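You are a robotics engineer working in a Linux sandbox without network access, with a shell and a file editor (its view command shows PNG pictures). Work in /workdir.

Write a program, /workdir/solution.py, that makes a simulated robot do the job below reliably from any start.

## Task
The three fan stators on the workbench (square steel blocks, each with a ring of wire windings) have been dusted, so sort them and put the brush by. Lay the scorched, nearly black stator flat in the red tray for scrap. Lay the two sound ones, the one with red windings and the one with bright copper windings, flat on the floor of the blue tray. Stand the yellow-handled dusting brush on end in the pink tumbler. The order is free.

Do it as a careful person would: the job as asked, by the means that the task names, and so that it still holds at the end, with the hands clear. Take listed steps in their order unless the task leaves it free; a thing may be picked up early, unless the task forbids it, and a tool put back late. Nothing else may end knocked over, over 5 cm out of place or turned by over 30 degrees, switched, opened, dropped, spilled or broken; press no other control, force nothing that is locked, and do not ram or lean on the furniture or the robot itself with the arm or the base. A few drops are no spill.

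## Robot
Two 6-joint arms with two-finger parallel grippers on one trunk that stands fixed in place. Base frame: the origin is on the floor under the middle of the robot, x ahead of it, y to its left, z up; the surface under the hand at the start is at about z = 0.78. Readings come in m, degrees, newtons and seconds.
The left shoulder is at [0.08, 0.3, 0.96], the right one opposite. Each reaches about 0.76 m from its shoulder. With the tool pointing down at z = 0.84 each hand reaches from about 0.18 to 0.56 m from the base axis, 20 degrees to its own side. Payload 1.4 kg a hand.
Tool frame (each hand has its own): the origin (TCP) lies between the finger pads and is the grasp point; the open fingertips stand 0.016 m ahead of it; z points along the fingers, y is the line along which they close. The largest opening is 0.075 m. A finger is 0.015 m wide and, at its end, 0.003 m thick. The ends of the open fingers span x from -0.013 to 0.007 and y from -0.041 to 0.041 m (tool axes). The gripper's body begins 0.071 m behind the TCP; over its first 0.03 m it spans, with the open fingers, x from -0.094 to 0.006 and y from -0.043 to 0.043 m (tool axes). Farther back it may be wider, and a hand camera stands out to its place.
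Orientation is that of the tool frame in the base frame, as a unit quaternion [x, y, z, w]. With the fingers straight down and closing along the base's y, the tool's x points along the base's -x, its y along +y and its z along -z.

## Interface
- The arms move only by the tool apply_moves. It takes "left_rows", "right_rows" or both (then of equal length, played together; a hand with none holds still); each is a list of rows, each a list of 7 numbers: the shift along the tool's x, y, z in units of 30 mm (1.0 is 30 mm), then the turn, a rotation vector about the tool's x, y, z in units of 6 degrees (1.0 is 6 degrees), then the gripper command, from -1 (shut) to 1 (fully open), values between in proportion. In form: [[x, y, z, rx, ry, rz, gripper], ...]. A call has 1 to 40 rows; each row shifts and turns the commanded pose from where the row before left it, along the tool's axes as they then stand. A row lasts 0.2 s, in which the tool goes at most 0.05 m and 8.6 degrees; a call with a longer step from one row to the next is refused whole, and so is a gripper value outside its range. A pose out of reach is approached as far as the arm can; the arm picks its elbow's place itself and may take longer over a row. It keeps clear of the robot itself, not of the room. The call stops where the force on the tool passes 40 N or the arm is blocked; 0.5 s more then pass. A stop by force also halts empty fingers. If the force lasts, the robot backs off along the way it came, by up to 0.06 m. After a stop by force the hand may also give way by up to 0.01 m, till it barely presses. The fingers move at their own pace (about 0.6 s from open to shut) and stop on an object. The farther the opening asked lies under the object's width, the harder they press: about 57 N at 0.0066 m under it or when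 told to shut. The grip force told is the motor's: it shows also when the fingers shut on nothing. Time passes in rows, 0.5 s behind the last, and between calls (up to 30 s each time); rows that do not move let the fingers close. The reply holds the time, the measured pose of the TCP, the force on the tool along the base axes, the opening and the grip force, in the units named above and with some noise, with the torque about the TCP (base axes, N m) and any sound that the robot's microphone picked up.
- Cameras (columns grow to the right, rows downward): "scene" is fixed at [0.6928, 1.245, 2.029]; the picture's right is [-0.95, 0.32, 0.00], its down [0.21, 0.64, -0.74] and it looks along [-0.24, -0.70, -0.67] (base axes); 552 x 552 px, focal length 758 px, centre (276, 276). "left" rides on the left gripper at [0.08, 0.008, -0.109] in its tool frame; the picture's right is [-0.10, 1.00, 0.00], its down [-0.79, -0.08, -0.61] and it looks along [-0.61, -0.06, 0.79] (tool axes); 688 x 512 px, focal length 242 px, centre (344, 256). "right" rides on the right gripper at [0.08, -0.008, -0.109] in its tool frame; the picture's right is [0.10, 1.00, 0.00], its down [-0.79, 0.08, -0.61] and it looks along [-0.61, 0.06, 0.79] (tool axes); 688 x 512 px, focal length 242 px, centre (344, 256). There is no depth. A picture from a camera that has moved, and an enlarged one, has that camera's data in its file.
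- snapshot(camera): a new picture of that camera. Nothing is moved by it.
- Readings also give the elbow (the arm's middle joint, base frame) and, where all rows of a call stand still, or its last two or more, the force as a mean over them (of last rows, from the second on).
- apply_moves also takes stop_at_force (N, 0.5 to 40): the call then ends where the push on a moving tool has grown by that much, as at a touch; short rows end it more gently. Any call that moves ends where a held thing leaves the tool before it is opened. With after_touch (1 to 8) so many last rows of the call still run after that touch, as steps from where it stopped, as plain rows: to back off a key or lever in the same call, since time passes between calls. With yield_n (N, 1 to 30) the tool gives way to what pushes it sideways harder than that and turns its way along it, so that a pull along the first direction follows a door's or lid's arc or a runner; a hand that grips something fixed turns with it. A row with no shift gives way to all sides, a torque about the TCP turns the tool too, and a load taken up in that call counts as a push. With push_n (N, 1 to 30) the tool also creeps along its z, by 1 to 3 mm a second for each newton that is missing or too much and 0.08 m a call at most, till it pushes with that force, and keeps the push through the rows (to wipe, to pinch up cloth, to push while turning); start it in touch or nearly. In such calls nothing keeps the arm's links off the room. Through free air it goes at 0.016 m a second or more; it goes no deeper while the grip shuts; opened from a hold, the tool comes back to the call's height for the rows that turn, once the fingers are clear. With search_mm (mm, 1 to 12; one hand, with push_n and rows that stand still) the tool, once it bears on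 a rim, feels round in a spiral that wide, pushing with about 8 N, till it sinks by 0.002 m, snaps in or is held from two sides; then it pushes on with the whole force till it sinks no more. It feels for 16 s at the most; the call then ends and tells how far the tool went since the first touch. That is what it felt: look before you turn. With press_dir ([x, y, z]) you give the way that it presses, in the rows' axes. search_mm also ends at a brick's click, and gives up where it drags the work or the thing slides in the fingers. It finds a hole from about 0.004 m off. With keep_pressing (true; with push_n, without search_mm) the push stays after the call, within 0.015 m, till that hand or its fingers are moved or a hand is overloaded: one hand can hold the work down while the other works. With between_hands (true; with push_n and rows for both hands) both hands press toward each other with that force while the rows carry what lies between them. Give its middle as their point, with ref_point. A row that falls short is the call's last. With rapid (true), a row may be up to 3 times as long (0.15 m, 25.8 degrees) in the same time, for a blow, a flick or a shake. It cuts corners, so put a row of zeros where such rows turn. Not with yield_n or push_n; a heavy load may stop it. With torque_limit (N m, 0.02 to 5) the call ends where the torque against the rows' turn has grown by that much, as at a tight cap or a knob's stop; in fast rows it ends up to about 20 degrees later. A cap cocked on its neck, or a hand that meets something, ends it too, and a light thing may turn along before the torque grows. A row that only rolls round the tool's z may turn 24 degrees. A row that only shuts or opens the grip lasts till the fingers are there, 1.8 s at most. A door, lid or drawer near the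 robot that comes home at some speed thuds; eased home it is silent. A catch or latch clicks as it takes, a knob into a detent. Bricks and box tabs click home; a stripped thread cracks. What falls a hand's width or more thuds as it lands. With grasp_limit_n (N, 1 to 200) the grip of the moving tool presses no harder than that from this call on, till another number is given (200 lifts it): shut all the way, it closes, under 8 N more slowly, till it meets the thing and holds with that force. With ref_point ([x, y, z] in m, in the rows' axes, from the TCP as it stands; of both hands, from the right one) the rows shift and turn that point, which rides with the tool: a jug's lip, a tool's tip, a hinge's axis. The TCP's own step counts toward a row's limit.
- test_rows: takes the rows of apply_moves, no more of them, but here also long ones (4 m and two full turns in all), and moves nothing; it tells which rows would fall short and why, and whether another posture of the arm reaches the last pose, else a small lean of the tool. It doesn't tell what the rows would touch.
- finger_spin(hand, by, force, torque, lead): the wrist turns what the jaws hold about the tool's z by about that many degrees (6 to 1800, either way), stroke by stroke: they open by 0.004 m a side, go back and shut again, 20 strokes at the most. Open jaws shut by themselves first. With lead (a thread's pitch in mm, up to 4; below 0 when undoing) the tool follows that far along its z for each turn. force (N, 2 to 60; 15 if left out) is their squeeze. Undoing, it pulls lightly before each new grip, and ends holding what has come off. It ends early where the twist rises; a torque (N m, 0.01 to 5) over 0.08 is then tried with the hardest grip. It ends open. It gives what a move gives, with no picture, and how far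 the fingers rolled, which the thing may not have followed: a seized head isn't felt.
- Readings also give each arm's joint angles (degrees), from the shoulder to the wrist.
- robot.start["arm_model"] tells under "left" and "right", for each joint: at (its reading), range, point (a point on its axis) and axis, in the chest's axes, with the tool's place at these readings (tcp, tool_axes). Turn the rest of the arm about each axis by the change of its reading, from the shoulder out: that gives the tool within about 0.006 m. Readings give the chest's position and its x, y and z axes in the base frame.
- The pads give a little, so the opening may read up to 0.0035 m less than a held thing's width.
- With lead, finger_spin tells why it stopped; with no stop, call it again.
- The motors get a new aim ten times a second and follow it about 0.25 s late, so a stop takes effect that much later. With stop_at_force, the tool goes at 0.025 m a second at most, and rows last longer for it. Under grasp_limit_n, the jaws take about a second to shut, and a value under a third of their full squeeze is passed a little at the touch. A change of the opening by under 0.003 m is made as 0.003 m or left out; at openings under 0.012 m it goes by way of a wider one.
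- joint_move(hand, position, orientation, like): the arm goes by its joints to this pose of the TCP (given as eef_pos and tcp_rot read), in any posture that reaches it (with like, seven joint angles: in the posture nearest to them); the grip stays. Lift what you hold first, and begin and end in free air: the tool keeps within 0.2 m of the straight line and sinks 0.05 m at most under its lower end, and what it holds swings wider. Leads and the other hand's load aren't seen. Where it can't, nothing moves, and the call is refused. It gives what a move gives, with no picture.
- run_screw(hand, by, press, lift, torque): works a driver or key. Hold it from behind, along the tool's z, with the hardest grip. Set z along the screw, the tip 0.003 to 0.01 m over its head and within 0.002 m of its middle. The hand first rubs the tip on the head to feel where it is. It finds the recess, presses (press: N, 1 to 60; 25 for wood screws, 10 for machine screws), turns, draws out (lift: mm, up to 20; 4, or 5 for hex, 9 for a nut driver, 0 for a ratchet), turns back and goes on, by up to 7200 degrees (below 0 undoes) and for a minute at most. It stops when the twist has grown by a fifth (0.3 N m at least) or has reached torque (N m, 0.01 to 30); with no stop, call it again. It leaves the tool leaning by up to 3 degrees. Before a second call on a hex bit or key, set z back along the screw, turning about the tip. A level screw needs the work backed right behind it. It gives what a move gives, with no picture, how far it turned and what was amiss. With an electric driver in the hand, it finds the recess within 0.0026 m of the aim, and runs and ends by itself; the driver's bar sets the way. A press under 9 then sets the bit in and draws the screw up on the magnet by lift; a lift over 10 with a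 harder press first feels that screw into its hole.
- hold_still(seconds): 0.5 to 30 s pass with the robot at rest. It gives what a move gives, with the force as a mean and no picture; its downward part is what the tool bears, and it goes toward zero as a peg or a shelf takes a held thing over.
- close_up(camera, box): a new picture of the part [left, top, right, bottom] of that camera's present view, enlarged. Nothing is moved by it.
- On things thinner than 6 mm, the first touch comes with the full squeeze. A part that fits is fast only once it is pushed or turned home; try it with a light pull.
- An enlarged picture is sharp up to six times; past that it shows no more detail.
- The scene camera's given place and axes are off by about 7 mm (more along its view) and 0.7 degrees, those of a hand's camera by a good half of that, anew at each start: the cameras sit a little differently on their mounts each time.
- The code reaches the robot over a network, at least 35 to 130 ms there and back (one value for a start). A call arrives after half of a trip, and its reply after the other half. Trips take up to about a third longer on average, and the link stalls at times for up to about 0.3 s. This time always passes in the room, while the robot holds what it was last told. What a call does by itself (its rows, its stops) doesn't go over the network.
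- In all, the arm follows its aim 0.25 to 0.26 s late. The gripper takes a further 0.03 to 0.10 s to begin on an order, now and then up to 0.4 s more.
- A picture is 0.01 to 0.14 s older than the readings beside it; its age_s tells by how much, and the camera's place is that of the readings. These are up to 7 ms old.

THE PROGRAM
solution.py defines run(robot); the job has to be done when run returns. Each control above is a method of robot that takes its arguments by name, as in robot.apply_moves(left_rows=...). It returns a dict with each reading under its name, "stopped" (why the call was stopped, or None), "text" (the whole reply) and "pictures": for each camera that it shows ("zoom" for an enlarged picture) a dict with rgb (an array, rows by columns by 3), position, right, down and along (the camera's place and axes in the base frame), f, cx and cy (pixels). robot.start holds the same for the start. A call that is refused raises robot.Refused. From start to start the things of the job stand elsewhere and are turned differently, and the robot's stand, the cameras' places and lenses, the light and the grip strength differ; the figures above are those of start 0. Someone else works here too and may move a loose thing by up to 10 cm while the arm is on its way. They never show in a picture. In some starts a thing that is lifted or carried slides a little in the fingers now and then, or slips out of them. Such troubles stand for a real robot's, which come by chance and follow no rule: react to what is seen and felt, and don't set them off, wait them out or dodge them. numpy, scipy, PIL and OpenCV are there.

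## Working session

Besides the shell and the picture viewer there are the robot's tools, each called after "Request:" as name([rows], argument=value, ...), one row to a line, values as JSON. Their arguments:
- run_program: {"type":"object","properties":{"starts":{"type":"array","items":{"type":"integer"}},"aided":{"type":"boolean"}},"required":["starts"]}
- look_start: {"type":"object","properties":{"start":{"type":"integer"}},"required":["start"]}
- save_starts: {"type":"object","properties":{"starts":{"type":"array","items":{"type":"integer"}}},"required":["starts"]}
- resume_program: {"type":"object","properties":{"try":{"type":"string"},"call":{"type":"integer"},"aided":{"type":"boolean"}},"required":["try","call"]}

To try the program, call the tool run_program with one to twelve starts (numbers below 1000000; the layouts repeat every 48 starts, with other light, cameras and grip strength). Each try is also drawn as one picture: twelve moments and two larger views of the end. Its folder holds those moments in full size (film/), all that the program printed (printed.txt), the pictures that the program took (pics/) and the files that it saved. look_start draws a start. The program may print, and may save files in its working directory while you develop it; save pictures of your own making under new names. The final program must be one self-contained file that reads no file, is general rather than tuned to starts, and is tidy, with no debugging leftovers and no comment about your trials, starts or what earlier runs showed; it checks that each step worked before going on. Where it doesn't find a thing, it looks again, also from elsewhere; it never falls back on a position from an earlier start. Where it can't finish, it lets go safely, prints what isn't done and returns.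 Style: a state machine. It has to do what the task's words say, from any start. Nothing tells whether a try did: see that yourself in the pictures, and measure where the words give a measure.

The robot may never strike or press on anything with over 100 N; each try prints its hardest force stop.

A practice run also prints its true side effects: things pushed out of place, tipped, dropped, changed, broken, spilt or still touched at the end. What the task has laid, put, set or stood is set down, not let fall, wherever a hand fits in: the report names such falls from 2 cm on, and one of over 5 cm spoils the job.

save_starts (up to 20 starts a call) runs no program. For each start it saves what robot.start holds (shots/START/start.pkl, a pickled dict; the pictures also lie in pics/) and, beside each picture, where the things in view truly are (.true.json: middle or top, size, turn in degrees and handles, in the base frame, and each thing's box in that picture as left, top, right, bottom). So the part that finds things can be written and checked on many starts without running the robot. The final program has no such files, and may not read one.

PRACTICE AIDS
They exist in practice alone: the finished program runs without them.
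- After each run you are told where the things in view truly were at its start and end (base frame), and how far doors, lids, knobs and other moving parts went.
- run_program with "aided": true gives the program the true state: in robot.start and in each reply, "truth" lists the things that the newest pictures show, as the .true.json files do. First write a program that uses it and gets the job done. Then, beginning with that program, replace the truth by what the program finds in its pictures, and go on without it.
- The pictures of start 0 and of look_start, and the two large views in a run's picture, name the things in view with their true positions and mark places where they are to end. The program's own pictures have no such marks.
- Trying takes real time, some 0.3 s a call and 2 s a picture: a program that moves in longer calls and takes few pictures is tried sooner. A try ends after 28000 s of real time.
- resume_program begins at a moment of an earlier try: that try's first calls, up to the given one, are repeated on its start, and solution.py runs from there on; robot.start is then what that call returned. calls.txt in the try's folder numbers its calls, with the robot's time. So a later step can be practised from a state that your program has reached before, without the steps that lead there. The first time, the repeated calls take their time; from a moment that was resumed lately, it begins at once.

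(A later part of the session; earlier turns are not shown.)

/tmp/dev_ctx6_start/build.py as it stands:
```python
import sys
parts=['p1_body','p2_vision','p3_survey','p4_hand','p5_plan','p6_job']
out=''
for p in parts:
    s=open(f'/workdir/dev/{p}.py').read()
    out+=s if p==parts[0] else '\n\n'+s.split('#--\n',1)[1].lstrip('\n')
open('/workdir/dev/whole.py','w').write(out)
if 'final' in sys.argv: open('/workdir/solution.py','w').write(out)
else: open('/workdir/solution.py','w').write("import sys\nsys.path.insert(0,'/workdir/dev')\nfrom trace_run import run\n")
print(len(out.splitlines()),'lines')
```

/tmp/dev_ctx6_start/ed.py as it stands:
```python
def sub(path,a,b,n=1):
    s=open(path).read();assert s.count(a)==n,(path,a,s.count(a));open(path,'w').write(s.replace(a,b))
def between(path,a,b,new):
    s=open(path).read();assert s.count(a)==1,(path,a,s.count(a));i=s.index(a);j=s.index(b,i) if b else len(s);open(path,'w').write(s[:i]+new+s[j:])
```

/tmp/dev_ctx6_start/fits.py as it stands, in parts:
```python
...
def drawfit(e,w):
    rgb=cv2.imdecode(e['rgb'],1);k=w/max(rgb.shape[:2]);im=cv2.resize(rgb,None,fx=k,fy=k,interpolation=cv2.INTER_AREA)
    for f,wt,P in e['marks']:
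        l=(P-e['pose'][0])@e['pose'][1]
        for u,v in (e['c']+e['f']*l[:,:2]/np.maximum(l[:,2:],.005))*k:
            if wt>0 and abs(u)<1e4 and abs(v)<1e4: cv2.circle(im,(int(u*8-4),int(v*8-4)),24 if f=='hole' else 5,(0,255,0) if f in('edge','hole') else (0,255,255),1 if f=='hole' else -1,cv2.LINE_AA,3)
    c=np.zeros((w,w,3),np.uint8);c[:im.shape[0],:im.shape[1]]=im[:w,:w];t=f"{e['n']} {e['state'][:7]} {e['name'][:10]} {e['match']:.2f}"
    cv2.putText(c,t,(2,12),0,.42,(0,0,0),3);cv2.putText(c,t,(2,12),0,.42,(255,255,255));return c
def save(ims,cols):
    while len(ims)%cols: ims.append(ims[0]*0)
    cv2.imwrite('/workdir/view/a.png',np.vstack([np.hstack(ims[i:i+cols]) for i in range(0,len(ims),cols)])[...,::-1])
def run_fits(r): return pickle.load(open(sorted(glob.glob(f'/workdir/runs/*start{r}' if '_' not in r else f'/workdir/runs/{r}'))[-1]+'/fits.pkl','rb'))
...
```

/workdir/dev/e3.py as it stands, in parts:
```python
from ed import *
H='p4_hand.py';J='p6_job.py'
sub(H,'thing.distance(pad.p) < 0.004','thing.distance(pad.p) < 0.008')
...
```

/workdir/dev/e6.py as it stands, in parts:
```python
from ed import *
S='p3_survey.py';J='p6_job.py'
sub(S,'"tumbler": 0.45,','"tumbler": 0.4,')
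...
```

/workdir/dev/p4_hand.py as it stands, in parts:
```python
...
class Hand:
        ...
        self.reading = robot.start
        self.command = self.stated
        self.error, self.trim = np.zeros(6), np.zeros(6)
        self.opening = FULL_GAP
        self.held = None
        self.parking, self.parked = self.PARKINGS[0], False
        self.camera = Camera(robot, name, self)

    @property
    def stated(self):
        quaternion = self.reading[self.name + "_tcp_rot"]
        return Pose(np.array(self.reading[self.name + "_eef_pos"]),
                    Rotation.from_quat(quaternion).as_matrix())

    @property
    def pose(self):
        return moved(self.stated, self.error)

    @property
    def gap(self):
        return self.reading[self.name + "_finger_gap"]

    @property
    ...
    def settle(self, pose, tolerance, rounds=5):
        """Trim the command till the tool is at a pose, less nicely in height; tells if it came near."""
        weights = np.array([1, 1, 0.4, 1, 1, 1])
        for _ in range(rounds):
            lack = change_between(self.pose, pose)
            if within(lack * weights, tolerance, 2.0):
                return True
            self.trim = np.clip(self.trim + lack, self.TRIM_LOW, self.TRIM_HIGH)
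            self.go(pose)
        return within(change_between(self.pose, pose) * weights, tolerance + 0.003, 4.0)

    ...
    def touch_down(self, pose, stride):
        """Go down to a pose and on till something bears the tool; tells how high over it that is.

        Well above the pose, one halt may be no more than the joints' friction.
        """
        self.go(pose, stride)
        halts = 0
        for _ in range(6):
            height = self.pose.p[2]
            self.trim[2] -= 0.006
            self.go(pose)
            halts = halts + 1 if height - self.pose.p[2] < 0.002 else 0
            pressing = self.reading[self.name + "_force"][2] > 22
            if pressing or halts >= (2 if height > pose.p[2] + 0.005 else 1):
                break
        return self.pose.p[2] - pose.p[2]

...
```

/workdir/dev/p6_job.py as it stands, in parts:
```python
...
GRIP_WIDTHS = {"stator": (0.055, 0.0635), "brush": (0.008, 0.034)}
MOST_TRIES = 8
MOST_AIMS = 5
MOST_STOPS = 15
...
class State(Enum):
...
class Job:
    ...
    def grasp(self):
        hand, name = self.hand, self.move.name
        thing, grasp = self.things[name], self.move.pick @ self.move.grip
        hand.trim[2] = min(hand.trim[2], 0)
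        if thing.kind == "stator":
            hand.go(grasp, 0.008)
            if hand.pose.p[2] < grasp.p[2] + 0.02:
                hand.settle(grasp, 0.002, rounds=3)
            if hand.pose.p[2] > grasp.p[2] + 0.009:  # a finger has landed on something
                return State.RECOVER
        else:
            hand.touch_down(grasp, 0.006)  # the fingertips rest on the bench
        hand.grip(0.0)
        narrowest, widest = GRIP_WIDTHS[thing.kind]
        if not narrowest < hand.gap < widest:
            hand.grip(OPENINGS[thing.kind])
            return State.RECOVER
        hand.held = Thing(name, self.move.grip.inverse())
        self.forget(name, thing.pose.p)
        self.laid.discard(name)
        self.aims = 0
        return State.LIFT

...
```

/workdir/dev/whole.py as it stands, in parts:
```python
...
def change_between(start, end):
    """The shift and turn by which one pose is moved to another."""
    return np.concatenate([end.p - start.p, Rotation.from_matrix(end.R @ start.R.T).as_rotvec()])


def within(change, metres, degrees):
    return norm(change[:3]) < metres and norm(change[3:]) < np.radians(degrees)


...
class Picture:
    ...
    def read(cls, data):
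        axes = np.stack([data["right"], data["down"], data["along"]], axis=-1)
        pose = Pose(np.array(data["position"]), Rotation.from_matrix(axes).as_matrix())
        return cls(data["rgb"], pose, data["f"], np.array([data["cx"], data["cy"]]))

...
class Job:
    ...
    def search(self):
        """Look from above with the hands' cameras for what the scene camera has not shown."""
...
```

```bash
cd /workdir/dev; python3 - <<'E'
from ed import *
sub('p4_hand.py','''    @property
    def load(self):''','''    @property
    def pressing(self):
        """Whether something bears the tool, by more force than the joints' friction can feign."""
        return self.reading[self.name + "_force"][2] > 17

    @property
    def load(self):''')
sub('p4_hand.py','''            lack = change_between(self.pose, pose)
            if within(lack * weights, tolerance, 2.0):
                return True
''','''            lack = change_between(self.pose, pose)
            if self.pressing or within(lack * weights, tolerance, 2.0):
                return not self.pressing
''')
sub('p4_hand.py','''            pressing = self.reading[self.name + "_force"][2] > 22
            if pressing or''','''            if self.pressing or''')
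sub('p6_job.py','''            if hand.pose.p[2] > grasp.p[2] + 0.009:  # a finger has landed on something
                return State.RECOVER
        else:
            hand.touch_down(grasp, 0.006)  # the fingertips rest on the bench
''','''        else:
            hand.touch_down(grasp, 0.006)  # the fingertips rest on the bench
        if hand.pose.p[2] > grasp.p[2] + TOO_HIGH[thing.kind]:  # a finger has landed on something
            return State.RECOVER
''')
sub('p6_job.py','''MOST_TRIES = 8
''','''TOO_HIGH = {"stator": 0.009, "brush": 0.015}
MOST_TRIES = 8
''')
E
python3 build.py; grep -h "touch" /workdir/runs/03[3457]*/trace.txt | wc -l; for d in /workdir/runs/03[3457]*; do [ -f $d/trace.txt ] && grep -A1 "GRASP" $d/trace.txt | grep touch | awk '{printf "%s ", $4}'; done
```

```text
1909 lines
197
2 0 2 2 5 5 1 3 -1 0 0 5 1 2 1 2 -1 3 2 3 3 0 1 3 0 0 3 2 2 0 1 -4 -4 3 -1 2 1 4 1 2 0 3 -1 
```

Request:
run_program(starts=[346,274,265,284,285,286,287], aided=true)

```text
start 346: the program ran to its end; ended at 211 s after 199 calls; force stops 0; side effects: none; picture: runs/038_start346/film.png
truly, at the start (base frame, m): scorched fan stator middle [0.228, -0.199, 0.802], turned 53.0 degrees; red tray top [0.43, -0.136, 0.783], turned -140.0 degrees; red fan stator middle [0.243, -0.425, 0.799], turned -28.0 degrees; blue tray top [0.002, -0.497, 0.783], turned 30.0 degrees; copper fan stator middle [0.385, -0.425, 0.804], turned 93.0 degrees; yellow dusting brush middle [0.201, -0.283, 0.785], turned -41.0 degrees; pink tumbler middle [0.353, -0.268, 0.829], turned -166.0 degrees; red tray middle [0.43, -0.136, 0.805], turned -140.0 degrees; blue tray middle [0.002, -0.497, 0.794], turned 30.0 degrees; hank of copper wire middle [0.403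, -0.608, 0.786], turned -125.0 degrees; fan rotor middle [0.578, -0.223, 0.796], turned -115.0 degrees; fan regulator board middle [0.145, -0.675, 0.788], turned -131.0 degrees; test key middle [0.537, -0.568, 0.832], slid to -0.0 (shut 0.0, open 0.002); stator bolt middle [0.613, -0.118, 0.783], turned -175.0 degrees; tester power key middle [0.573, -0.604, 0.832], slid to -0.0 (shut 0.0, open 0.002)
truly, at the end (base frame, m): scorched fan stator middle [0.43, -0.139, 0.805], turned 40.0 degrees; red tray top [0.43, -0.136, 0.783], turned -140.0 degrees; red fan stator middle [0.039, -0.488, 0.802], turned -153.0 degrees; blue tray top [0.002, -0.497, 0.783], turned 30.0 degrees; copper fan stator middle [-0.036, -0.519, 0.806], turned -60.0 degrees; yellow dusting brush middle [0.345, -0.28, 0.862], turned -125.0 degrees; pink tumbler middle [0.356, -0.265, 0.829], turned -165.0 degrees; fan regulator board middle [0.145, -0.675, 0.788], turned -131.0 degrees; blue tray middle [0.002, -0.497, 0.794], turned 30.0 degrees; hank of copper wire middle [0.403, -0.608, 0.786], turned -125.0 degrees; hank of burnt wire middle [0.368, -0.686, 0.786], turned -125.0 degrees; lead of the bench iron middle [0.195, -0.83, 0.786]; bench scale tare button middle [0.395, -0.756, 0.799], slid to -0.0 (shut 0.0, open 0.002); test key middle [0.537, -0.568, 0.832], slid to -0.0 (shut 0.0, open 0.002); station power key middle [0.339, -0.905, 0.87], slid to -0.0 (shut 0.0, open 0.002); blue soldering iron middle [0.178, -0.949, 0.822], turned -45.0 degrees
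truly, parts that move: test key slides from 0 (shut) to 2 (open) mm: -0 at the start, -0 to -0 on the way, -0 at the end; tester power key slides from 0 (shut) to 2 (open) mm: -0 at the start, -0 to -0 on the way, -0 at the end; station power key slides from 0 (shut) to 2 (open) mm: -0 at the start, -0 to -0 on the way, -0 at the end; bench scale tare button slides from 0 (shut) to 2 (open) mm: -0 at the start, -0 to -0 on the way, -0 at the end
Stopped in LIFT: Stopped('stopped in row 8 (right hand): the held thing left the tool; the commanded pose is now the measured one')
All done.
calls 199 t 207.8 real 243 tries {'scorched stator': 1, 'red stator': 2, 'copper stator': 1, 'brush': 1}

start 274: the program ran to its end; ended at 229 s after 203 calls; force stops 0; side effects: none; picture: runs/038_start274/film.png
truly, at the start (base frame, m): scorched fan stator middle [0.365, 0.092, 0.802], turned -130.0 degrees; red tray top [0.382, 0.286, 0.783], turned -58.0 degrees; red fan stator middle [0.579, -0.175, 0.799], turned 106.0 degrees; blue tray top [0.356, -0.393, 0.783], turned 110.0 degrees; copper fan stator middle [0.476, -0.135, 0.804], turned -103.0 degrees; yellow dusting brush middle [0.325, -0.064, 0.785], turned -176.0 degrees; pink tumbler middle [0.58, 0.048, 0.829], turned 75.0 degrees; red tray middle [0.382, 0.286, 0.805], turned -58.0 degrees; blue tray middle [0.356, -0.393, 0.794], turned 110.0 degrees; stator bolt middle [0.517, 0.3, 0.783], turned -130.0 degrees; fan rotor middle [0.567, 0.201, 0.796], turned -70.0 degrees; stator bolt middle [0.563, 0.397, 0.783], turned 20.0 degrees; stator bolt middle [0.585, 0.333, 0.783], turned -60.0 degrees; fan regulator board middle [0.58, -0.425, 0.788], turned -86.0 degrees; stator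 bolt middle [0.599, 0.425, 0.783], turned -15.0 degrees; fan capacitor middle [0.55, 0.49, 0.787], turned -30.0 degrees
truly, at the end (base frame, m): scorched fan stator middle [0.388, 0.286, 0.805], turned -148.0 degrees; red tray top [0.382, 0.286, 0.783], turned -58.0 degrees; red fan stator middle [0.363, -0.422, 0.802], turned 21.0 degrees; copper fan stator middle [0.333, -0.341, 0.806], turned 110.0 degrees; yellow dusting brush middle [0.574, 0.054, 0.859], turned 176.0 degrees; pink tumbler middle [0.584, 0.046, 0.829], turned 75.0 degrees; blue tray middle [0.356, -0.393, 0.794], turned 110.0 degrees; red tray middle [0.382, 0.286, 0.805], turned -58.0 degrees
truly, parts that move: bench scale tare button slides from 0 (shut) to 2 (open) mm: -0 at the start, -0 to -0 on the way, -0 at the end; test key slides from 0 (shut) to 2 (open) mm: -0 at the start, -0 to -0 on the way, -0 at the end; tester power key slides from 0 (shut) to 2 (open) mm: -0 at the start, -0 to -0 on the way, -0 at the end
All done.
calls 203 t 225.1 real 232 tries {'scorched stator': 2, 'red stator': 1, 'copper stator': 1, 'brush': 1}

start 265: the program ran to its end; ended at 258 s after 243 calls; force stops 0; side effects: scorched fan stator was let fall 5 cm into its place; picture: runs/038_start265/film.png
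truly, at the start (base frame, m): scorched fan stator middle [0.301, -0.039, 0.802], turned -34.0 degrees; red tray top [0.345, 0.186, 0.783], turned 15.0 degrees; red fan stator middle [0.515, -0.226, 0.799], turned 11.0 degrees; blue tray top [0.378, -0.376, 0.783], turned 87.0 degrees; copper fan stator middle [0.491, -0.109, 0.804], turned 47.0 degrees; yellow dusting brush middle [0.328, -0.11, 0.785], turned 0.0 degrees; pink tumbler middle [0.471, -0.005, 0.829], turned 70.0 degrees; blue tray middle [0.378, -0.376, 0.794], turned 87.0 degrees; red tray middle [0.345, 0.186, 0.805], turned 15.0 degrees; stator bolt middle [0.517, 0.3, 0.783], turned -130.0 degrees; fan rotor middle [0.567, 0.201, 0.796], turned -70.0 degrees; stator bolt middle [0.585, 0.333, 0.783], turned -60.0 degrees; fan regulator board middle [0.58, -0.425, 0.788], turned -86.0 degrees; fan capacitor middle [0.55, 0.49, 0.787], turned -30.0 degrees; hank of copper wire middle [0.715, -0.195, 0.786], turned -80.0 degrees; hank of burnt wire middle [0.745, -0.275, 0.786], turned -80.0 degrees
truly, at the end (base frame, m): scorched fan stator middle [0.312, 0.201, 0.814], turned 26.0 degrees; red tray top [0.345, 0.184, 0.783], turned 15.0 degrees; red fan stator middle [0.381, -0.337, 0.802], turned -3.0 degrees; blue tray top [0.378, -0.376, 0.783], turned 87.0 degrees; copper fan stator middle [0.381, -0.42, 0.806], turned -1.0 degrees; yellow dusting brush middle [0.47, -0.016, 0.858], turned -124.0 degrees; pink tumbler middle [0.473, -0.003, 0.829], turned 70.0 degrees; blue tray middle [0.378, -0.376, 0.794], turned 87.0 degrees; green lacquer brush middle [0.594, -0.791, 0.785], turned 86.0 degrees
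truly, parts that move: bench scale tare button slides from 0 (shut) to 2 (open) mm: -0 at the start, -0 to -0 on the way, -0 at the end; test key slides from 0 (shut) to 2 (open) mm: -0 at the start, -0 to -0 on the way, -0 at the end; tester power key slides from 0 (shut) to 2 (open) mm: -0 at the start, -0 to -0 on the way, -0 at the end
Stopped in CARRY: Stopped('stopped in row 12 (left hand): the held thing left the tool; the commanded pose is now the measured one')
Not done: the scorched stator is not in the red tray
calls 243 t 252.6 real 271 tries {'scorched stator': 2, 'red stator': 1, 'copper stator': 1, 'brush': 1}

start 284: the program ran to its end; ended at 238 s after 217 calls; force stops 0; side effects: none; picture: runs/038_start284/film.png
truly, at the start (base frame, m): scorched fan stator middle [0.433, 0.161, 0.802], turned 15.0 degrees; red tray top [0.403, 0.341, 0.783], turned -18.0 degrees; red fan stator middle [0.626, -0.16, 0.799], turned -152.0 degrees; blue tray top [0.458, -0.343, 0.783], turned -121.0 degrees; copper fan stator middle [0.633, 0.019, 0.804], turned 114.0 degrees; yellow dusting brush middle [0.396, -0.057, 0.785], turned 63.0 degrees; pink tumbler middle [0.533, 0.062, 0.829], turned -154.0 degrees; red tray middle [0.403, 0.341, 0.805], turned -18.0 degrees; blue tray middle [0.458, -0.343, 0.794], turned -121.0 degrees; stator bolt middle [0.567, 0.35, 0.783], turned -130.0 degrees; fan rotor middle [0.617, 0.251, 0.796], turned -70.0 degrees; fan regulator board middle [0.63, -0.375, 0.788], turned -86.0 degrees; stator bolt middle [0.635, 0.383, 0.783], turned -60.0 degrees; stator bolt middle [0.613, 0.447, 0.783], turned 20.0 degrees; stator bolt middle [0.649, 0.475, 0.783], turned -15.0 degrees; fan capacitor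 middle [0.6, 0.54, 0.787], turned -30.0 degrees
truly, at the end (base frame, m): scorched fan stator middle [0.403, 0.343, 0.805], turned 27.0 degrees; red tray top [0.403, 0.341, 0.783], turned -18.0 degrees; red fan stator middle [0.477, -0.315, 0.802], turned -119.0 degrees; blue tray top [0.458, -0.343, 0.783], turned -121.0 degrees; copper fan stator middle [0.437, -0.379, 0.806], turned 144.0 degrees; yellow dusting brush middle [0.531, 0.079, 0.862], turned 92.0 degrees; pink tumbler middle [0.532, 0.061, 0.829], turned -154.0 degrees; red tray middle [0.403, 0.341, 0.805], turned -18.0 degrees; blue tray middle [0.458, -0.343, 0.794], turned -121.0 degrees
truly, parts that move: test key slides from 0 (shut) to 2 (open) mm: -0 at the start, -0 to -0 on the way, -0 at the end; tester power key slides from 0 (shut) to 2 (open) mm: -0 at the start, -0 to -0 on the way, -0 at the end; bench scale tare button slides from 0 (shut) to 2 (open) mm: -0 at the start, -0 to -0 on the way, -0 at the end
All done.
calls 217 t 232.3 real 233 tries {'scorched stator': 1, 'red stator': 1, 'brush': 1, 'copper stator': 2}

start 285: the program ran to its end; ended at 263 s after 242 calls; force stops 0; side effects: none; picture: runs/038_start285/film.png
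truly, at the start (base frame, m): scorched fan stator middle [0.325, 0.069, 0.802], turned -93.0 degrees; red tray top [0.48, 0.228, 0.783], turned 12.0 degrees; red fan stator middle [0.601, -0.207, 0.799], turned -36.0 degrees; blue tray top [0.457, -0.354, 0.783], turned -93.0 degrees; copper fan stator middle [0.568, -0.018, 0.804], turned -180.0 degrees; yellow dusting brush middle [0.382, -0.046, 0.785], turned -158.0 degrees; pink tumbler middle [0.538, 0.077, 0.829], turned 67.0 degrees; blue tray middle [0.457, -0.354, 0.794], turned -93.0 degrees; red tray middle [0.48, 0.228, 0.805], turned 12.0 degrees; stator bolt middle [0.567, 0.35, 0.783], turned -130.0 degrees; fan rotor middle [0.617, 0.251, 0.796], turned -70.0 degrees; fan regulator board middle [0.63, -0.375, 0.788], turned -86.0 degrees; stator bolt middle [0.613, 0.447, 0.783], turned 20.0 degrees; fan capacitor middle [0.6, 0.54, 0.787], turned -30.0 degrees; hank of copper wire middle [0.765, -0.145, 0.786], turned -80.0 degrees; lead of the bench iron middle [0.775, -0.449, 0.786]
truly, at the end (base frame, m): scorched fan stator middle [0.468, 0.224, 0.805], turned -78.0 degrees; red tray top [0.48, 0.228, 0.783], turned 12.0 degrees; red fan stator middle [0.456, -0.395, 0.802], turned -94.0 degrees; copper fan stator middle [0.463, -0.315, 0.806], turned 86.0 degrees; yellow dusting brush middle [0.521, 0.076, 0.862], turned -180.0 degrees; pink tumbler middle [0.54, 0.076, 0.829], turned 67.0 degrees; blue tray middle [0.457, -0.354, 0.794], turned -93.0 degrees
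truly, parts that move: test key slides from 0 (shut) to 2 (open) mm: -0 at the start, -0 to -0 on the way, -0 at the end; bench scale tare button slides from 0 (shut) to 2 (open) mm: -0 at the start, -0 to -0 on the way, -0 at the end; tester power key slides from 0 (shut) to 2 (open) mm: -0 at the start, -0 to -0 on the way, -0 at the end
All done.
calls 242 t 257.8 real 262 tries {'scorched stator': 1, 'red stator': 1, 'brush': 1, 'copper stator': 2}

start 286: the program ran to its end; ended at 254 s after 227 calls; force stops 0; side effects: none; picture: runs/038_start286/film.png
truly, at the start (base frame, m): scorched fan stator middle [0.385, 0.133, 0.802], turned 178.0 degrees; red tray top [0.448, 0.33, 0.783], turned 141.0 degrees; red fan stator middle [0.558, -0.118, 0.799], turned -149.0 degrees; blue tray top [0.478, -0.31, 0.783], turned -81.0 degrees; copper fan stator middle [0.639, 0.073, 0.804], turned 179.0 degrees; yellow dusting brush middle [0.455, -0.003, 0.785], turned -69.0 degrees; pink tumbler middle [0.507, 0.138, 0.829], turned -54.0 degrees; red tray middle [0.448, 0.33, 0.805], turned 141.0 degrees; blue tray middle [0.478, -0.31, 0.794], turned -81.0 degrees; stator bolt middle [0.617, 0.4, 0.783], turned -130.0 degrees; fan rotor middle [0.667, 0.301, 0.796], turned -70.0 degrees; fan regulator board middle [0.68, -0.325, 0.788], turned -86.0 degrees; stator bolt middle [0.685, 0.433, 0.783], turned -60.0 degrees; fan capacitor middle [0.65, 0.59, 0.787], turned -30.0 degrees; lead of the bench iron middle [0.825, -0.399, 0.786]
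truly, at the end (base frame, m): scorched fan stator middle [0.447, 0.329, 0.805], turned -174.0 degrees; red tray top [0.448, 0.33, 0.783], turned 141.0 degrees; red fan stator middle [0.481, -0.347, 0.802], turned 100.0 degrees; blue tray top [0.478, -0.31, 0.783], turned -81.0 degrees; copper fan stator middle [0.473, -0.274, 0.806], turned 9.0 degrees; yellow dusting brush middle [0.493, 0.131, 0.862], turned -148.0 degrees; pink tumbler middle [0.509, 0.141, 0.829], turned -53.0 degrees; red tray middle [0.448, 0.33, 0.805], turned 141.0 degrees
truly, parts that move: test key slides from 0 (shut) to 2 (open) mm: -0 at the start, -0 to -0 on the way, -0 at the end; tester power key slides from 0 (shut) to 2 (open) mm: -0 at the start, -0 to -0 on the way, -0 at the end; bench scale tare button slides from 0 (shut) to 2 (open) mm: -0 at the start, -0 to -0 on the way, -0 at the end
Stopped in SET_DOWN: Stopped('stopped in row 6 (left hand): the held thing left the tool; the commanded pose is now the measured one')
All done.
calls 227 t 249.2 real 239 tries {'scorched stator': 1, 'red stator': 1, 'brush': 1, 'copper stator': 2}

start 287: the program ran to its end; ended at 201 s after 191 calls; force stops 0; side effects: none; picture: runs/038_start287/film.png
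truly, at the start (base frame, m): scorched fan stator middle [0.342, 0.044, 0.802], turned 1.0 degrees; red tray top [0.441, 0.261, 0.783], turned 48.0 degrees; red fan stator middle [0.599, -0.134, 0.799], turned 116.0 degrees; blue tray top [0.464, -0.309, 0.783], turned 15.0 degrees; copper fan stator middle [0.534, -0.046, 0.804], turned -98.0 degrees; yellow dusting brush middle [0.363, -0.06, 0.785], turned 7.0 degrees; pink tumbler middle [0.59, 0.102, 0.829], turned 23.0 degrees; red tray middle [0.441, 0.261, 0.805], turned 48.0 degrees; blue tray middle [0.464, -0.309, 0.794], turned 15.0 degrees; stator bolt middle [0.567, 0.35, 0.783], turned -130.0 degrees; fan rotor middle [0.617, 0.251, 0.796], turned -70.0 degrees; fan regulator board middle [0.63, -0.375, 0.788], turned -86.0 degrees; fan capacitor middle [0.6, 0.54, 0.787], turned -30.0 degrees; hank of copper wire middle [0.765, -0.145, 0.786], turned -80.0 degrees; hank of burnt wire middle [0.795, -0.225, 0.786], turned -80.0 degrees; lead of the bench iron middle [0.775, -0.449, 0.786]
truly, at the end (base frame, m): scorched fan stator middle [0.448, 0.269, 0.805], turned 48.0 degrees; red tray top [0.441, 0.261, 0.783], turned 48.0 degrees; red fan stator middle [0.421, -0.319, 0.802], turned 105.0 degrees; copper fan stator middle [0.506, -0.294, 0.806], turned -74.0 degrees; yellow dusting brush middle [0.606, 0.092, 0.862], turned -31.0 degrees; pink tumbler middle [0.59, 0.102, 0.829], turned 23.0 degrees
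truly, parts that move: test key slides from 0 (shut) to 2 (open) mm: -0 at the start, -0 to -0 on the way, -0 at the end; tester power key slides from 0 (shut) to 2 (open) mm: -0 at the start, -0 to -0 on the way, -0 at the end
All done.
calls 191 t 197.7 real 201 tries {'scorched stator': 1, 'copper stator': 1, 'red stator': 1, 'brush': 1}
```

```bash
cd /workdir/dev; python3 brief.py '038*'; sed -n 1,75p /workdir/runs/038_start265/trace.txt | grep -v "fit scor" | cut -c1-170
```

```text
== 038_start265
 12found6s: 24found7l:redtr[51,22],blutr[-1,54],copst[-9,14],redst[15,-16]
25 scorched l 0.5 0  to red | g619 37<STOP stopped in row 12 (left hand): the held thing left the tool; the > 37REC 75found6s:scost[2,8]tilt90
75 red r 0.9 0  to blue | g599 sT[-6,-1,2] t1/-6 REL[5,-1,1] 126found7s:scost[2,7]tilt90
126 copper r 0.7 10  to blue | g619 sT[-6,1,3] t2/-6 REL[9,-4,1] 169found7s:scost[-2,7]tilt81
169 brush r 2.6 -10 [39,0,12]  to tumbler | t2/-12 g252 sT[2,9,-3] t-13/-24 REL[1,-7,-9] 223found7s:scost[-2,7]tilt81
223 scorched l 6.3 54 [16,0,4]  to None | 226sightF:scorched 226REC 243found7s:scost[1,3]tilt90
== 038_start274

14 scorched l 0.5 0  to red | 18fit:scorched0.18 18sightF:scorched 18REC
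29 red r 1.2 25  to blue | g601 sT[-4,0,-7] t-5/-6 REL[-5,1,2]
69 copper r 1.3 5  to blue | g617 sT[1,6,-1] sT[0,5,0] t0/-6 REL[-2,-6,2]
116 scorched l 1.3 0  to red | g619 133fit:scorched0.06 sF[-6,3,-4] t-4/-6 REL[7,-2,1]
152 brush l 1.1 -5 [37,0,11]  to tumbler | t2/-12 g252 sT[3,-1,-2] t-12/-25 REL[-1,4,-9]
== 038_start284

13 scorched l 0.6 25  to red | g621 sT[0,-2,0] t0/-6 REL[-1,3,1]
52 red r 1.8 40  to blue | g602 76fit:red0.08 sF[0,4,-5] t-2/-6 REL[-1,-4,3]
95 brush l 1.7 30 [44,0,12]  to tumbler | t-3/-18 g248 sT[1,-16,-3] t-10/-22 REL[-1,16,-10]
143 copper r 6.6 50 [-14,-4,25] DRAG [19,-72] to None | g t-4/-23
172 copper r 3.3 50  to blue | g622 sT[4,0,1] t3/-6 REL[-3,1,3]
== 038_start285
 17found7s:redtr[8,11]
17 scorched l 0.5 0  to red | g619 35fit:scorched0.0 sF[11,14,-1] 41fit:scorched0.0 sF[10,13,-2] t-3/-6 REL[-14,-14,0] 64found7s:redtr[7,10],scost[6,11]
64 red r 1.7 40  to blue | g599 87fit:red0.2 sF[5,3,-1] 92fit:red0.11 sF[6,5,0] t0/-6 REL[-5,-6,2] 115found7s:redtr[8,10],scost[6,11]
115 brush l 0.4 -10 [39,0,12]  to tumbler | t2/-12 g252 sT[11,9,8] t-2/-12 REL[-6,-10,-9] 164found7s:redtr[7,10],scost[6,11]
164 copper r 3.1 40 [-12,-3,27] DRAG [-32,-32] to None | g t-11/-30 195found7s:redtr[7,10],scost[6,11]
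195 copper r 2.0 35  to blue | g619 214fit:copper0.22 sF[2,1,-3] 220fit:copper0.0 sF[0,1,-2] t-1/-6 REL[0,-1,3] 242found7s:redtr[6,10],scost[6,11]
== 038_start286

15 scorched l 0.6 20  to red | g619 34fit:scorched0.4 sT[-2,0,-4] t-4/-6 REL[-1,2,1]
53 red r 1.2 25  to blue | g602 sT[0,0,-1] t1/-6 REL[-1,-1,3]
92 brush r 0.4 -10 [39,0,12]  to tumbler | t2/-11 g248 sT[3,0,0] t-10/-24 REL[2,1,-9]
140 copper l 4.8 45 [-16,0,4]  to None | g619 sT[4,3,7] 166<STOP stopped in row 6 (left hand): the held thing left the tool; the c> 166REC
180 copper r 1.6 0  to blue | g619 sT[-1,0,-2] sT[-1,-1,-1] t-1/-6 REL[2,-1,1]
== 038_start287

13 scorched l 0.5 0  to red | g618 35fit:scorched0.16 sF[-7,-8,-3] 41fit:scorched0.15 sF[-9,-6,-3] t-3/-6 REL[9,11,1]
59 copper r 1.7 30  to blue | g618 sT[-7,0,-2] t-1/-6 REL[5,-1,2]
103 red r 0.9 30  to blue | 114settleF[5,1,4][0,-1,0] g598 sT[-1,0,-2] t-2/-6 REL[-2,-2,1]
142 brush r 0.6 -5 [37,0,11]  to tumbler | t3/-12 g25 sT[-2,4,4] t-5/-18 REL[6,-1,-9]
== 038_start346

13 scorched r 0.6 10  to red | g618 30fit:scorched0.0 sF[-1,1,-3] t-2/-6 REL[0,-2,1]
50 red r 1.5 0  to blue | g599 59<STOP stopped in row 8 (right hand): the held thing left the tool; the > 59REC
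69 copper r 2.0 0  to blue | g618 sT[6,-1,2] sT[5,-4,5] t4/-6 REL[-5,1,1]
112 red r 2.9 0  to blue | g597 sT[5,-2,3] sT[4,-4,3] t5/-12 REL[-5,2,3]
157 brush r 0.5 -10 [39,0,12]  to tumbler | t0/-8 g251 sT[6,5,4] t-5/-12 REL[-4,-6,-9]
  0   0.0 START
  4  10.4 SURVEY
  5  10.4   cal scene 0.71
 12  10.4   found scene tumtu[-1,2] redtr[0,4] blutr[-3,-1] copst[-2,2] scost[-1,2] brubr[-1,1]
 12  10.4 SEARCH
 14  18.5   cal left 1.03
 24  18.5   found left tumtu[-2,-1] redtr[51,22] blutr[-1,54] scost[-2,-2] copst[-9,14] redst[15,-16] brubr[0,-5]
 25  27.8 CHOOSE
 25  27.8   move scorched stator left cost 0.5 lean 0 grip [0,0,4]  to red tray
 25  27.8 APPROACH
 28  36.8   sight scorched stator True err [0,11,-4][1,1,1]
 31  39.1   sight scorched stator True err [1,12,-5][1,1,2]
 31  39.1   settle True [-1,-1,1][0,0,-1] trim [-1,1,-6][1,0,-1]
 31  39.1 GRASP
 33  42.8   gap 0.0619
 33  42.8 LIFT
 35  45.8 CARRY
 36  45.8   load True [0,0,0][0,0,0] gap 0.0619 tr [0,4,0]
 37  49.8   STOP stopped in row 12 (left hand): the held thing left the tool; the commanded pose is now the measured 
 37  49.8 RECOVER
 38  51.6 SURVEY
 75  57.8   found scene tumtu[-1,2] redtr[0,3] blutr[-3,0] copst[-2,2] scost[2,8]tilt90 brubr[-1,1]
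 75  57.8 SEARCH
 75  57.8 CHOOSE
 75  57.8   move red stator right cost 0.9 lean 0 grip [0,0,4]  to blue tray
 75  57.8 APPROACH
 77  85.2   cal right 1.17
 78  86.2   settle True [2,0,-7][0,1,0] trim [0,0,0][0,0,0]
 79  86.2   fit red stator 0.65 d [-9,22,4]
 79  86.2   sight red stator True err [11,-24,-5][1,3,-4]
 82  88.5   fit red stator 0.65 d [0,0,3]
 82  88.5   sight red stator True err [12,-24,-7][1,3,-3]
 83  89.5   settle True [-1,0,-2][0,0,0] trim [6,0,9][0,-2,0]
 83  89.5 GRASP
 87  94.8   gap 0.0599
 87  94.8 LIFT
 89  97.8 CARRY
 90  97.8   fit red stator 0.59 d [0,0,0]
 90  97.8   fit red stator 0.58 d [0,0,0]
 90  97.8   fit red stator 0.58 d [0,-3,-2]
 90  97.8   fit red stator 0.57 d [0,-3,-4]
 90  97.8   load True [0,0,0][0,0,0] gap 0.0599 tr [16,-17,0]
 91 100.8 AIM
 92 101.6   settle True [-3,0,-7][0,1,0] trim [7,-4,10][-1,-2,0]
 93 101.6   fit red stator 0.58 d [0,1,0]
 93 101.6   fit red stator 0.59 d [0,1,-2]
 93 101.6   fit red stator 0.59 d [0,-3,-3]
 93 101.6   fit red stator 0.59 d [0,-3,-4]
 93 101.6   load True [0,0,0][0,0,0] gap 0.0599 tr [2,0,5]
 94 101.6   fit blue tray 0.94 d [-1,2,0]
 95 101.6   fit blue tray 0.91 d [10,3,6]
 95 101.6   sight blue tray True err [-8,-3,-5][1,1,-2]
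 96 101.6   fit red stator 0.72 d [0,2,2]
 96 101.6   sight_brush True err [-8,-2,-4][1,1,-2] vs truth [-6,-1,2]
 98 104.5 SET_DOWN
103 110.2   touch 1 trim -6
103 110.2 RELEASE z [1] true [5,-1,1]
107 114.3   fit red stator 0.70 d [1,-2,1]
107 114.3   sight red stator True err [-8,-1,-4][2,2,-2]
107 114.3 SURVEY
126 121.2   found scene tumtu[-1,2] redtr[0,3] blutr[-3,0] redst[-1,1] copst[-2,1] scost[2,7]tilt90 brubr[-1,1]
126 121.2 SEARCH
126 121.2 CHOOSE
126 121.2   move copper stator right cost 0.7 lean 10 grip [0,0,4]  to blue tray
126 121.2 APPROACH
129 137.1   fit copper stator 0.63 d [7,5,1]
129 137.1   sight copper stator True err [-2,-7,-1][2,4,-4]
131 139.5   settle True [0,-1,-2][0,0,0] trim [5,0,3][0,-1,0]
132 139.5   fit copper stator 0.57 d [2,0,2]
```

View /workdir/runs/038_start265/film.png

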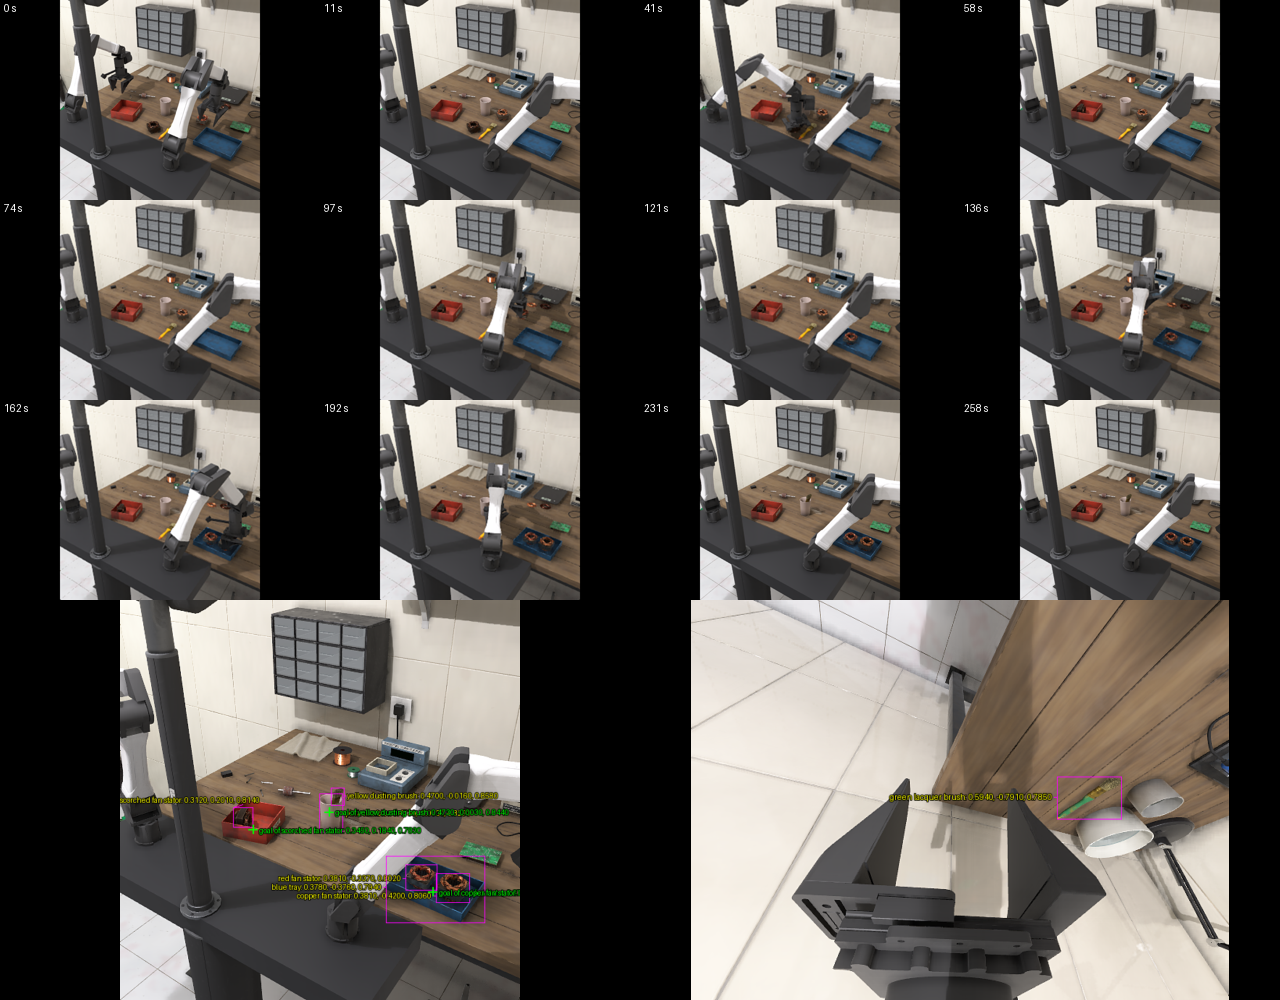

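```bash
cd /workdir/dev; python3 - <<'E'
import glob,re
tot=0;sl=0
for d in sorted(glob.glob('/workdir/runs/0[23]*/trace.txt')):
    L=open(d).read().split('\n');tot+=1;st=name=None;any_=False
    for i,l in enumerate(L):
        t=l[10:].strip()
        if t.isupper() or t.startswith('RELEASE'): st=t.split()[0]
        if t.startswith('move'): name=t.split()[1]
        if 'left the tool' in t:
            any_=True
            f=next((x for x in L[i:] if 'found scene' in x),'')
            m=[w for w in f.split() if w.startswith(name[:3]+('st' if name!='brush' else 'br'))]
            print(d.split('/')[3],name,st,re.search(r'row \d+',t).group(),m)
    sl+=any_
print(tot,sl)
E
```

```text
021_start101 brush GRASP row 7 ['brubr[0,-1]']
021_start105 copper CARRY row 9 ['copst[0,3]']
024_start108 brush LIFT row 6 ['brubr[1,-1]']
024_start116 red CARRY row 8 ['redst[2,-6]']
024_start118 red LIFT row 8 ['redst[1,4]']
024_start120 scorched CARRY row 9 ['scost[3,-1]tilt90']
025_start134 scorched LIFT row 8 ['scost[-1,-3]']
025_start181 copper LIFT row 9 ['copst[1,0]']
025_start188 red LIFT row 2 ['redst[-2,-4]']
025_start188 red LIFT row 9 ['redst[-2,-3]']
025_start188 copper CARRY row 8 ['copst[-2,-5]']
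027_start134 brush LIFT row 7 ['brubr[-1,-4]']
027_start248 copper LIFT row 8 ['copst[0,4]']
028_start254 copper LIFT row 8 ['copst[0,1]']
028_start254 red CARRY row 7 ['redst[-1,1]']
028_start254 brush LIFT row 7 ['brubr[0,-1]']
028_start258 red LIFT row 8 ['redst[-3,-2]']
028_start259 red CARRY row 6 ['redst[0,-1]']
034_start2035 copper LIFT row 8 ['copst[-4,0]']
035_start265 scorched LIFT row 7 ['scost[-1,1]']
035_start269 scorched LIFT row 8 ['scost[-3,-3]']
035_start298 red CARRY row 10 ['redst[2,-3]']
037_start265 brush CARRY row 7 []
037_start275 red LIFT row 1 ['redst[1,-1]']
037_start276 copper LIFT row 8 ['copst[-1,2]']
037_start346 red CARRY row 12 []
037_start346 copper CARRY row 8 ['copst[3,-2]']
038_start265 scorched CARRY row 12 ['scost[2,8]tilt90']
038_start286 copper SET_DOWN row 6 ['copst[0,0]']
038_start346 red LIFT row 8 ['redst[2,-2]']
105 25
```

```bash
cd /workdir/dev; python3 - <<'E'
from fits import *
F=[e for e in run_fits('265') if e['name']=='scorched stator' and e['n']>40]
print([(e['n'],e['p'].round(3),e['R'][:,2].round(2)) for e in F]);save([drawfit(e,370) for e in F[:8]],4)
E
grep -n "^ *22[3-9]" /workdir/runs/038_start265/trace.txt | cut -c1-150
```

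```text
[(74, array([0.321, 0.216, 0.808]), array([-0.48,  0.87,  0.08])), (125, array([0.314, 0.208, 0.814]), array([-0.49,  0.87,  0.05])), (168, array([0.313, 0.211, 0.814]), array([ 0.49, -0.85, -0.16])), (221, array([0.316, 0.215, 0.811]), array([-0.5 ,  0.85,  0.16])), (226, array([0.314, 0.203, 0.812]), array([-0.34,  0.94,  0.05])), (241, array([0.313, 0.205, 0.814]), array([ 0.46, -0.89,  0.02]))]
147:223 231.1   found scene tumtu[-1,2] redtr[0,3] blutr[-3,0] redst[-1,1] copst[-4,0] scost[-2,7]tilt81 brubr[-3,4]tilt72
148:223 231.1 SEARCH
149:223 231.1 CHOOSE
150:223 231.1   move scorched stator left cost 6.3 lean 54 grip [16,0,4]  to None
151:223 231.1 APPROACH
152:226 245.0   fit scorched stator 0.70 d [4,-5,-5]
153:226 245.0   sight scorched stator False err [0,0,0][0,0,0]
154:226 245.0 RECOVER
155:227 247.1 SURVEY
```

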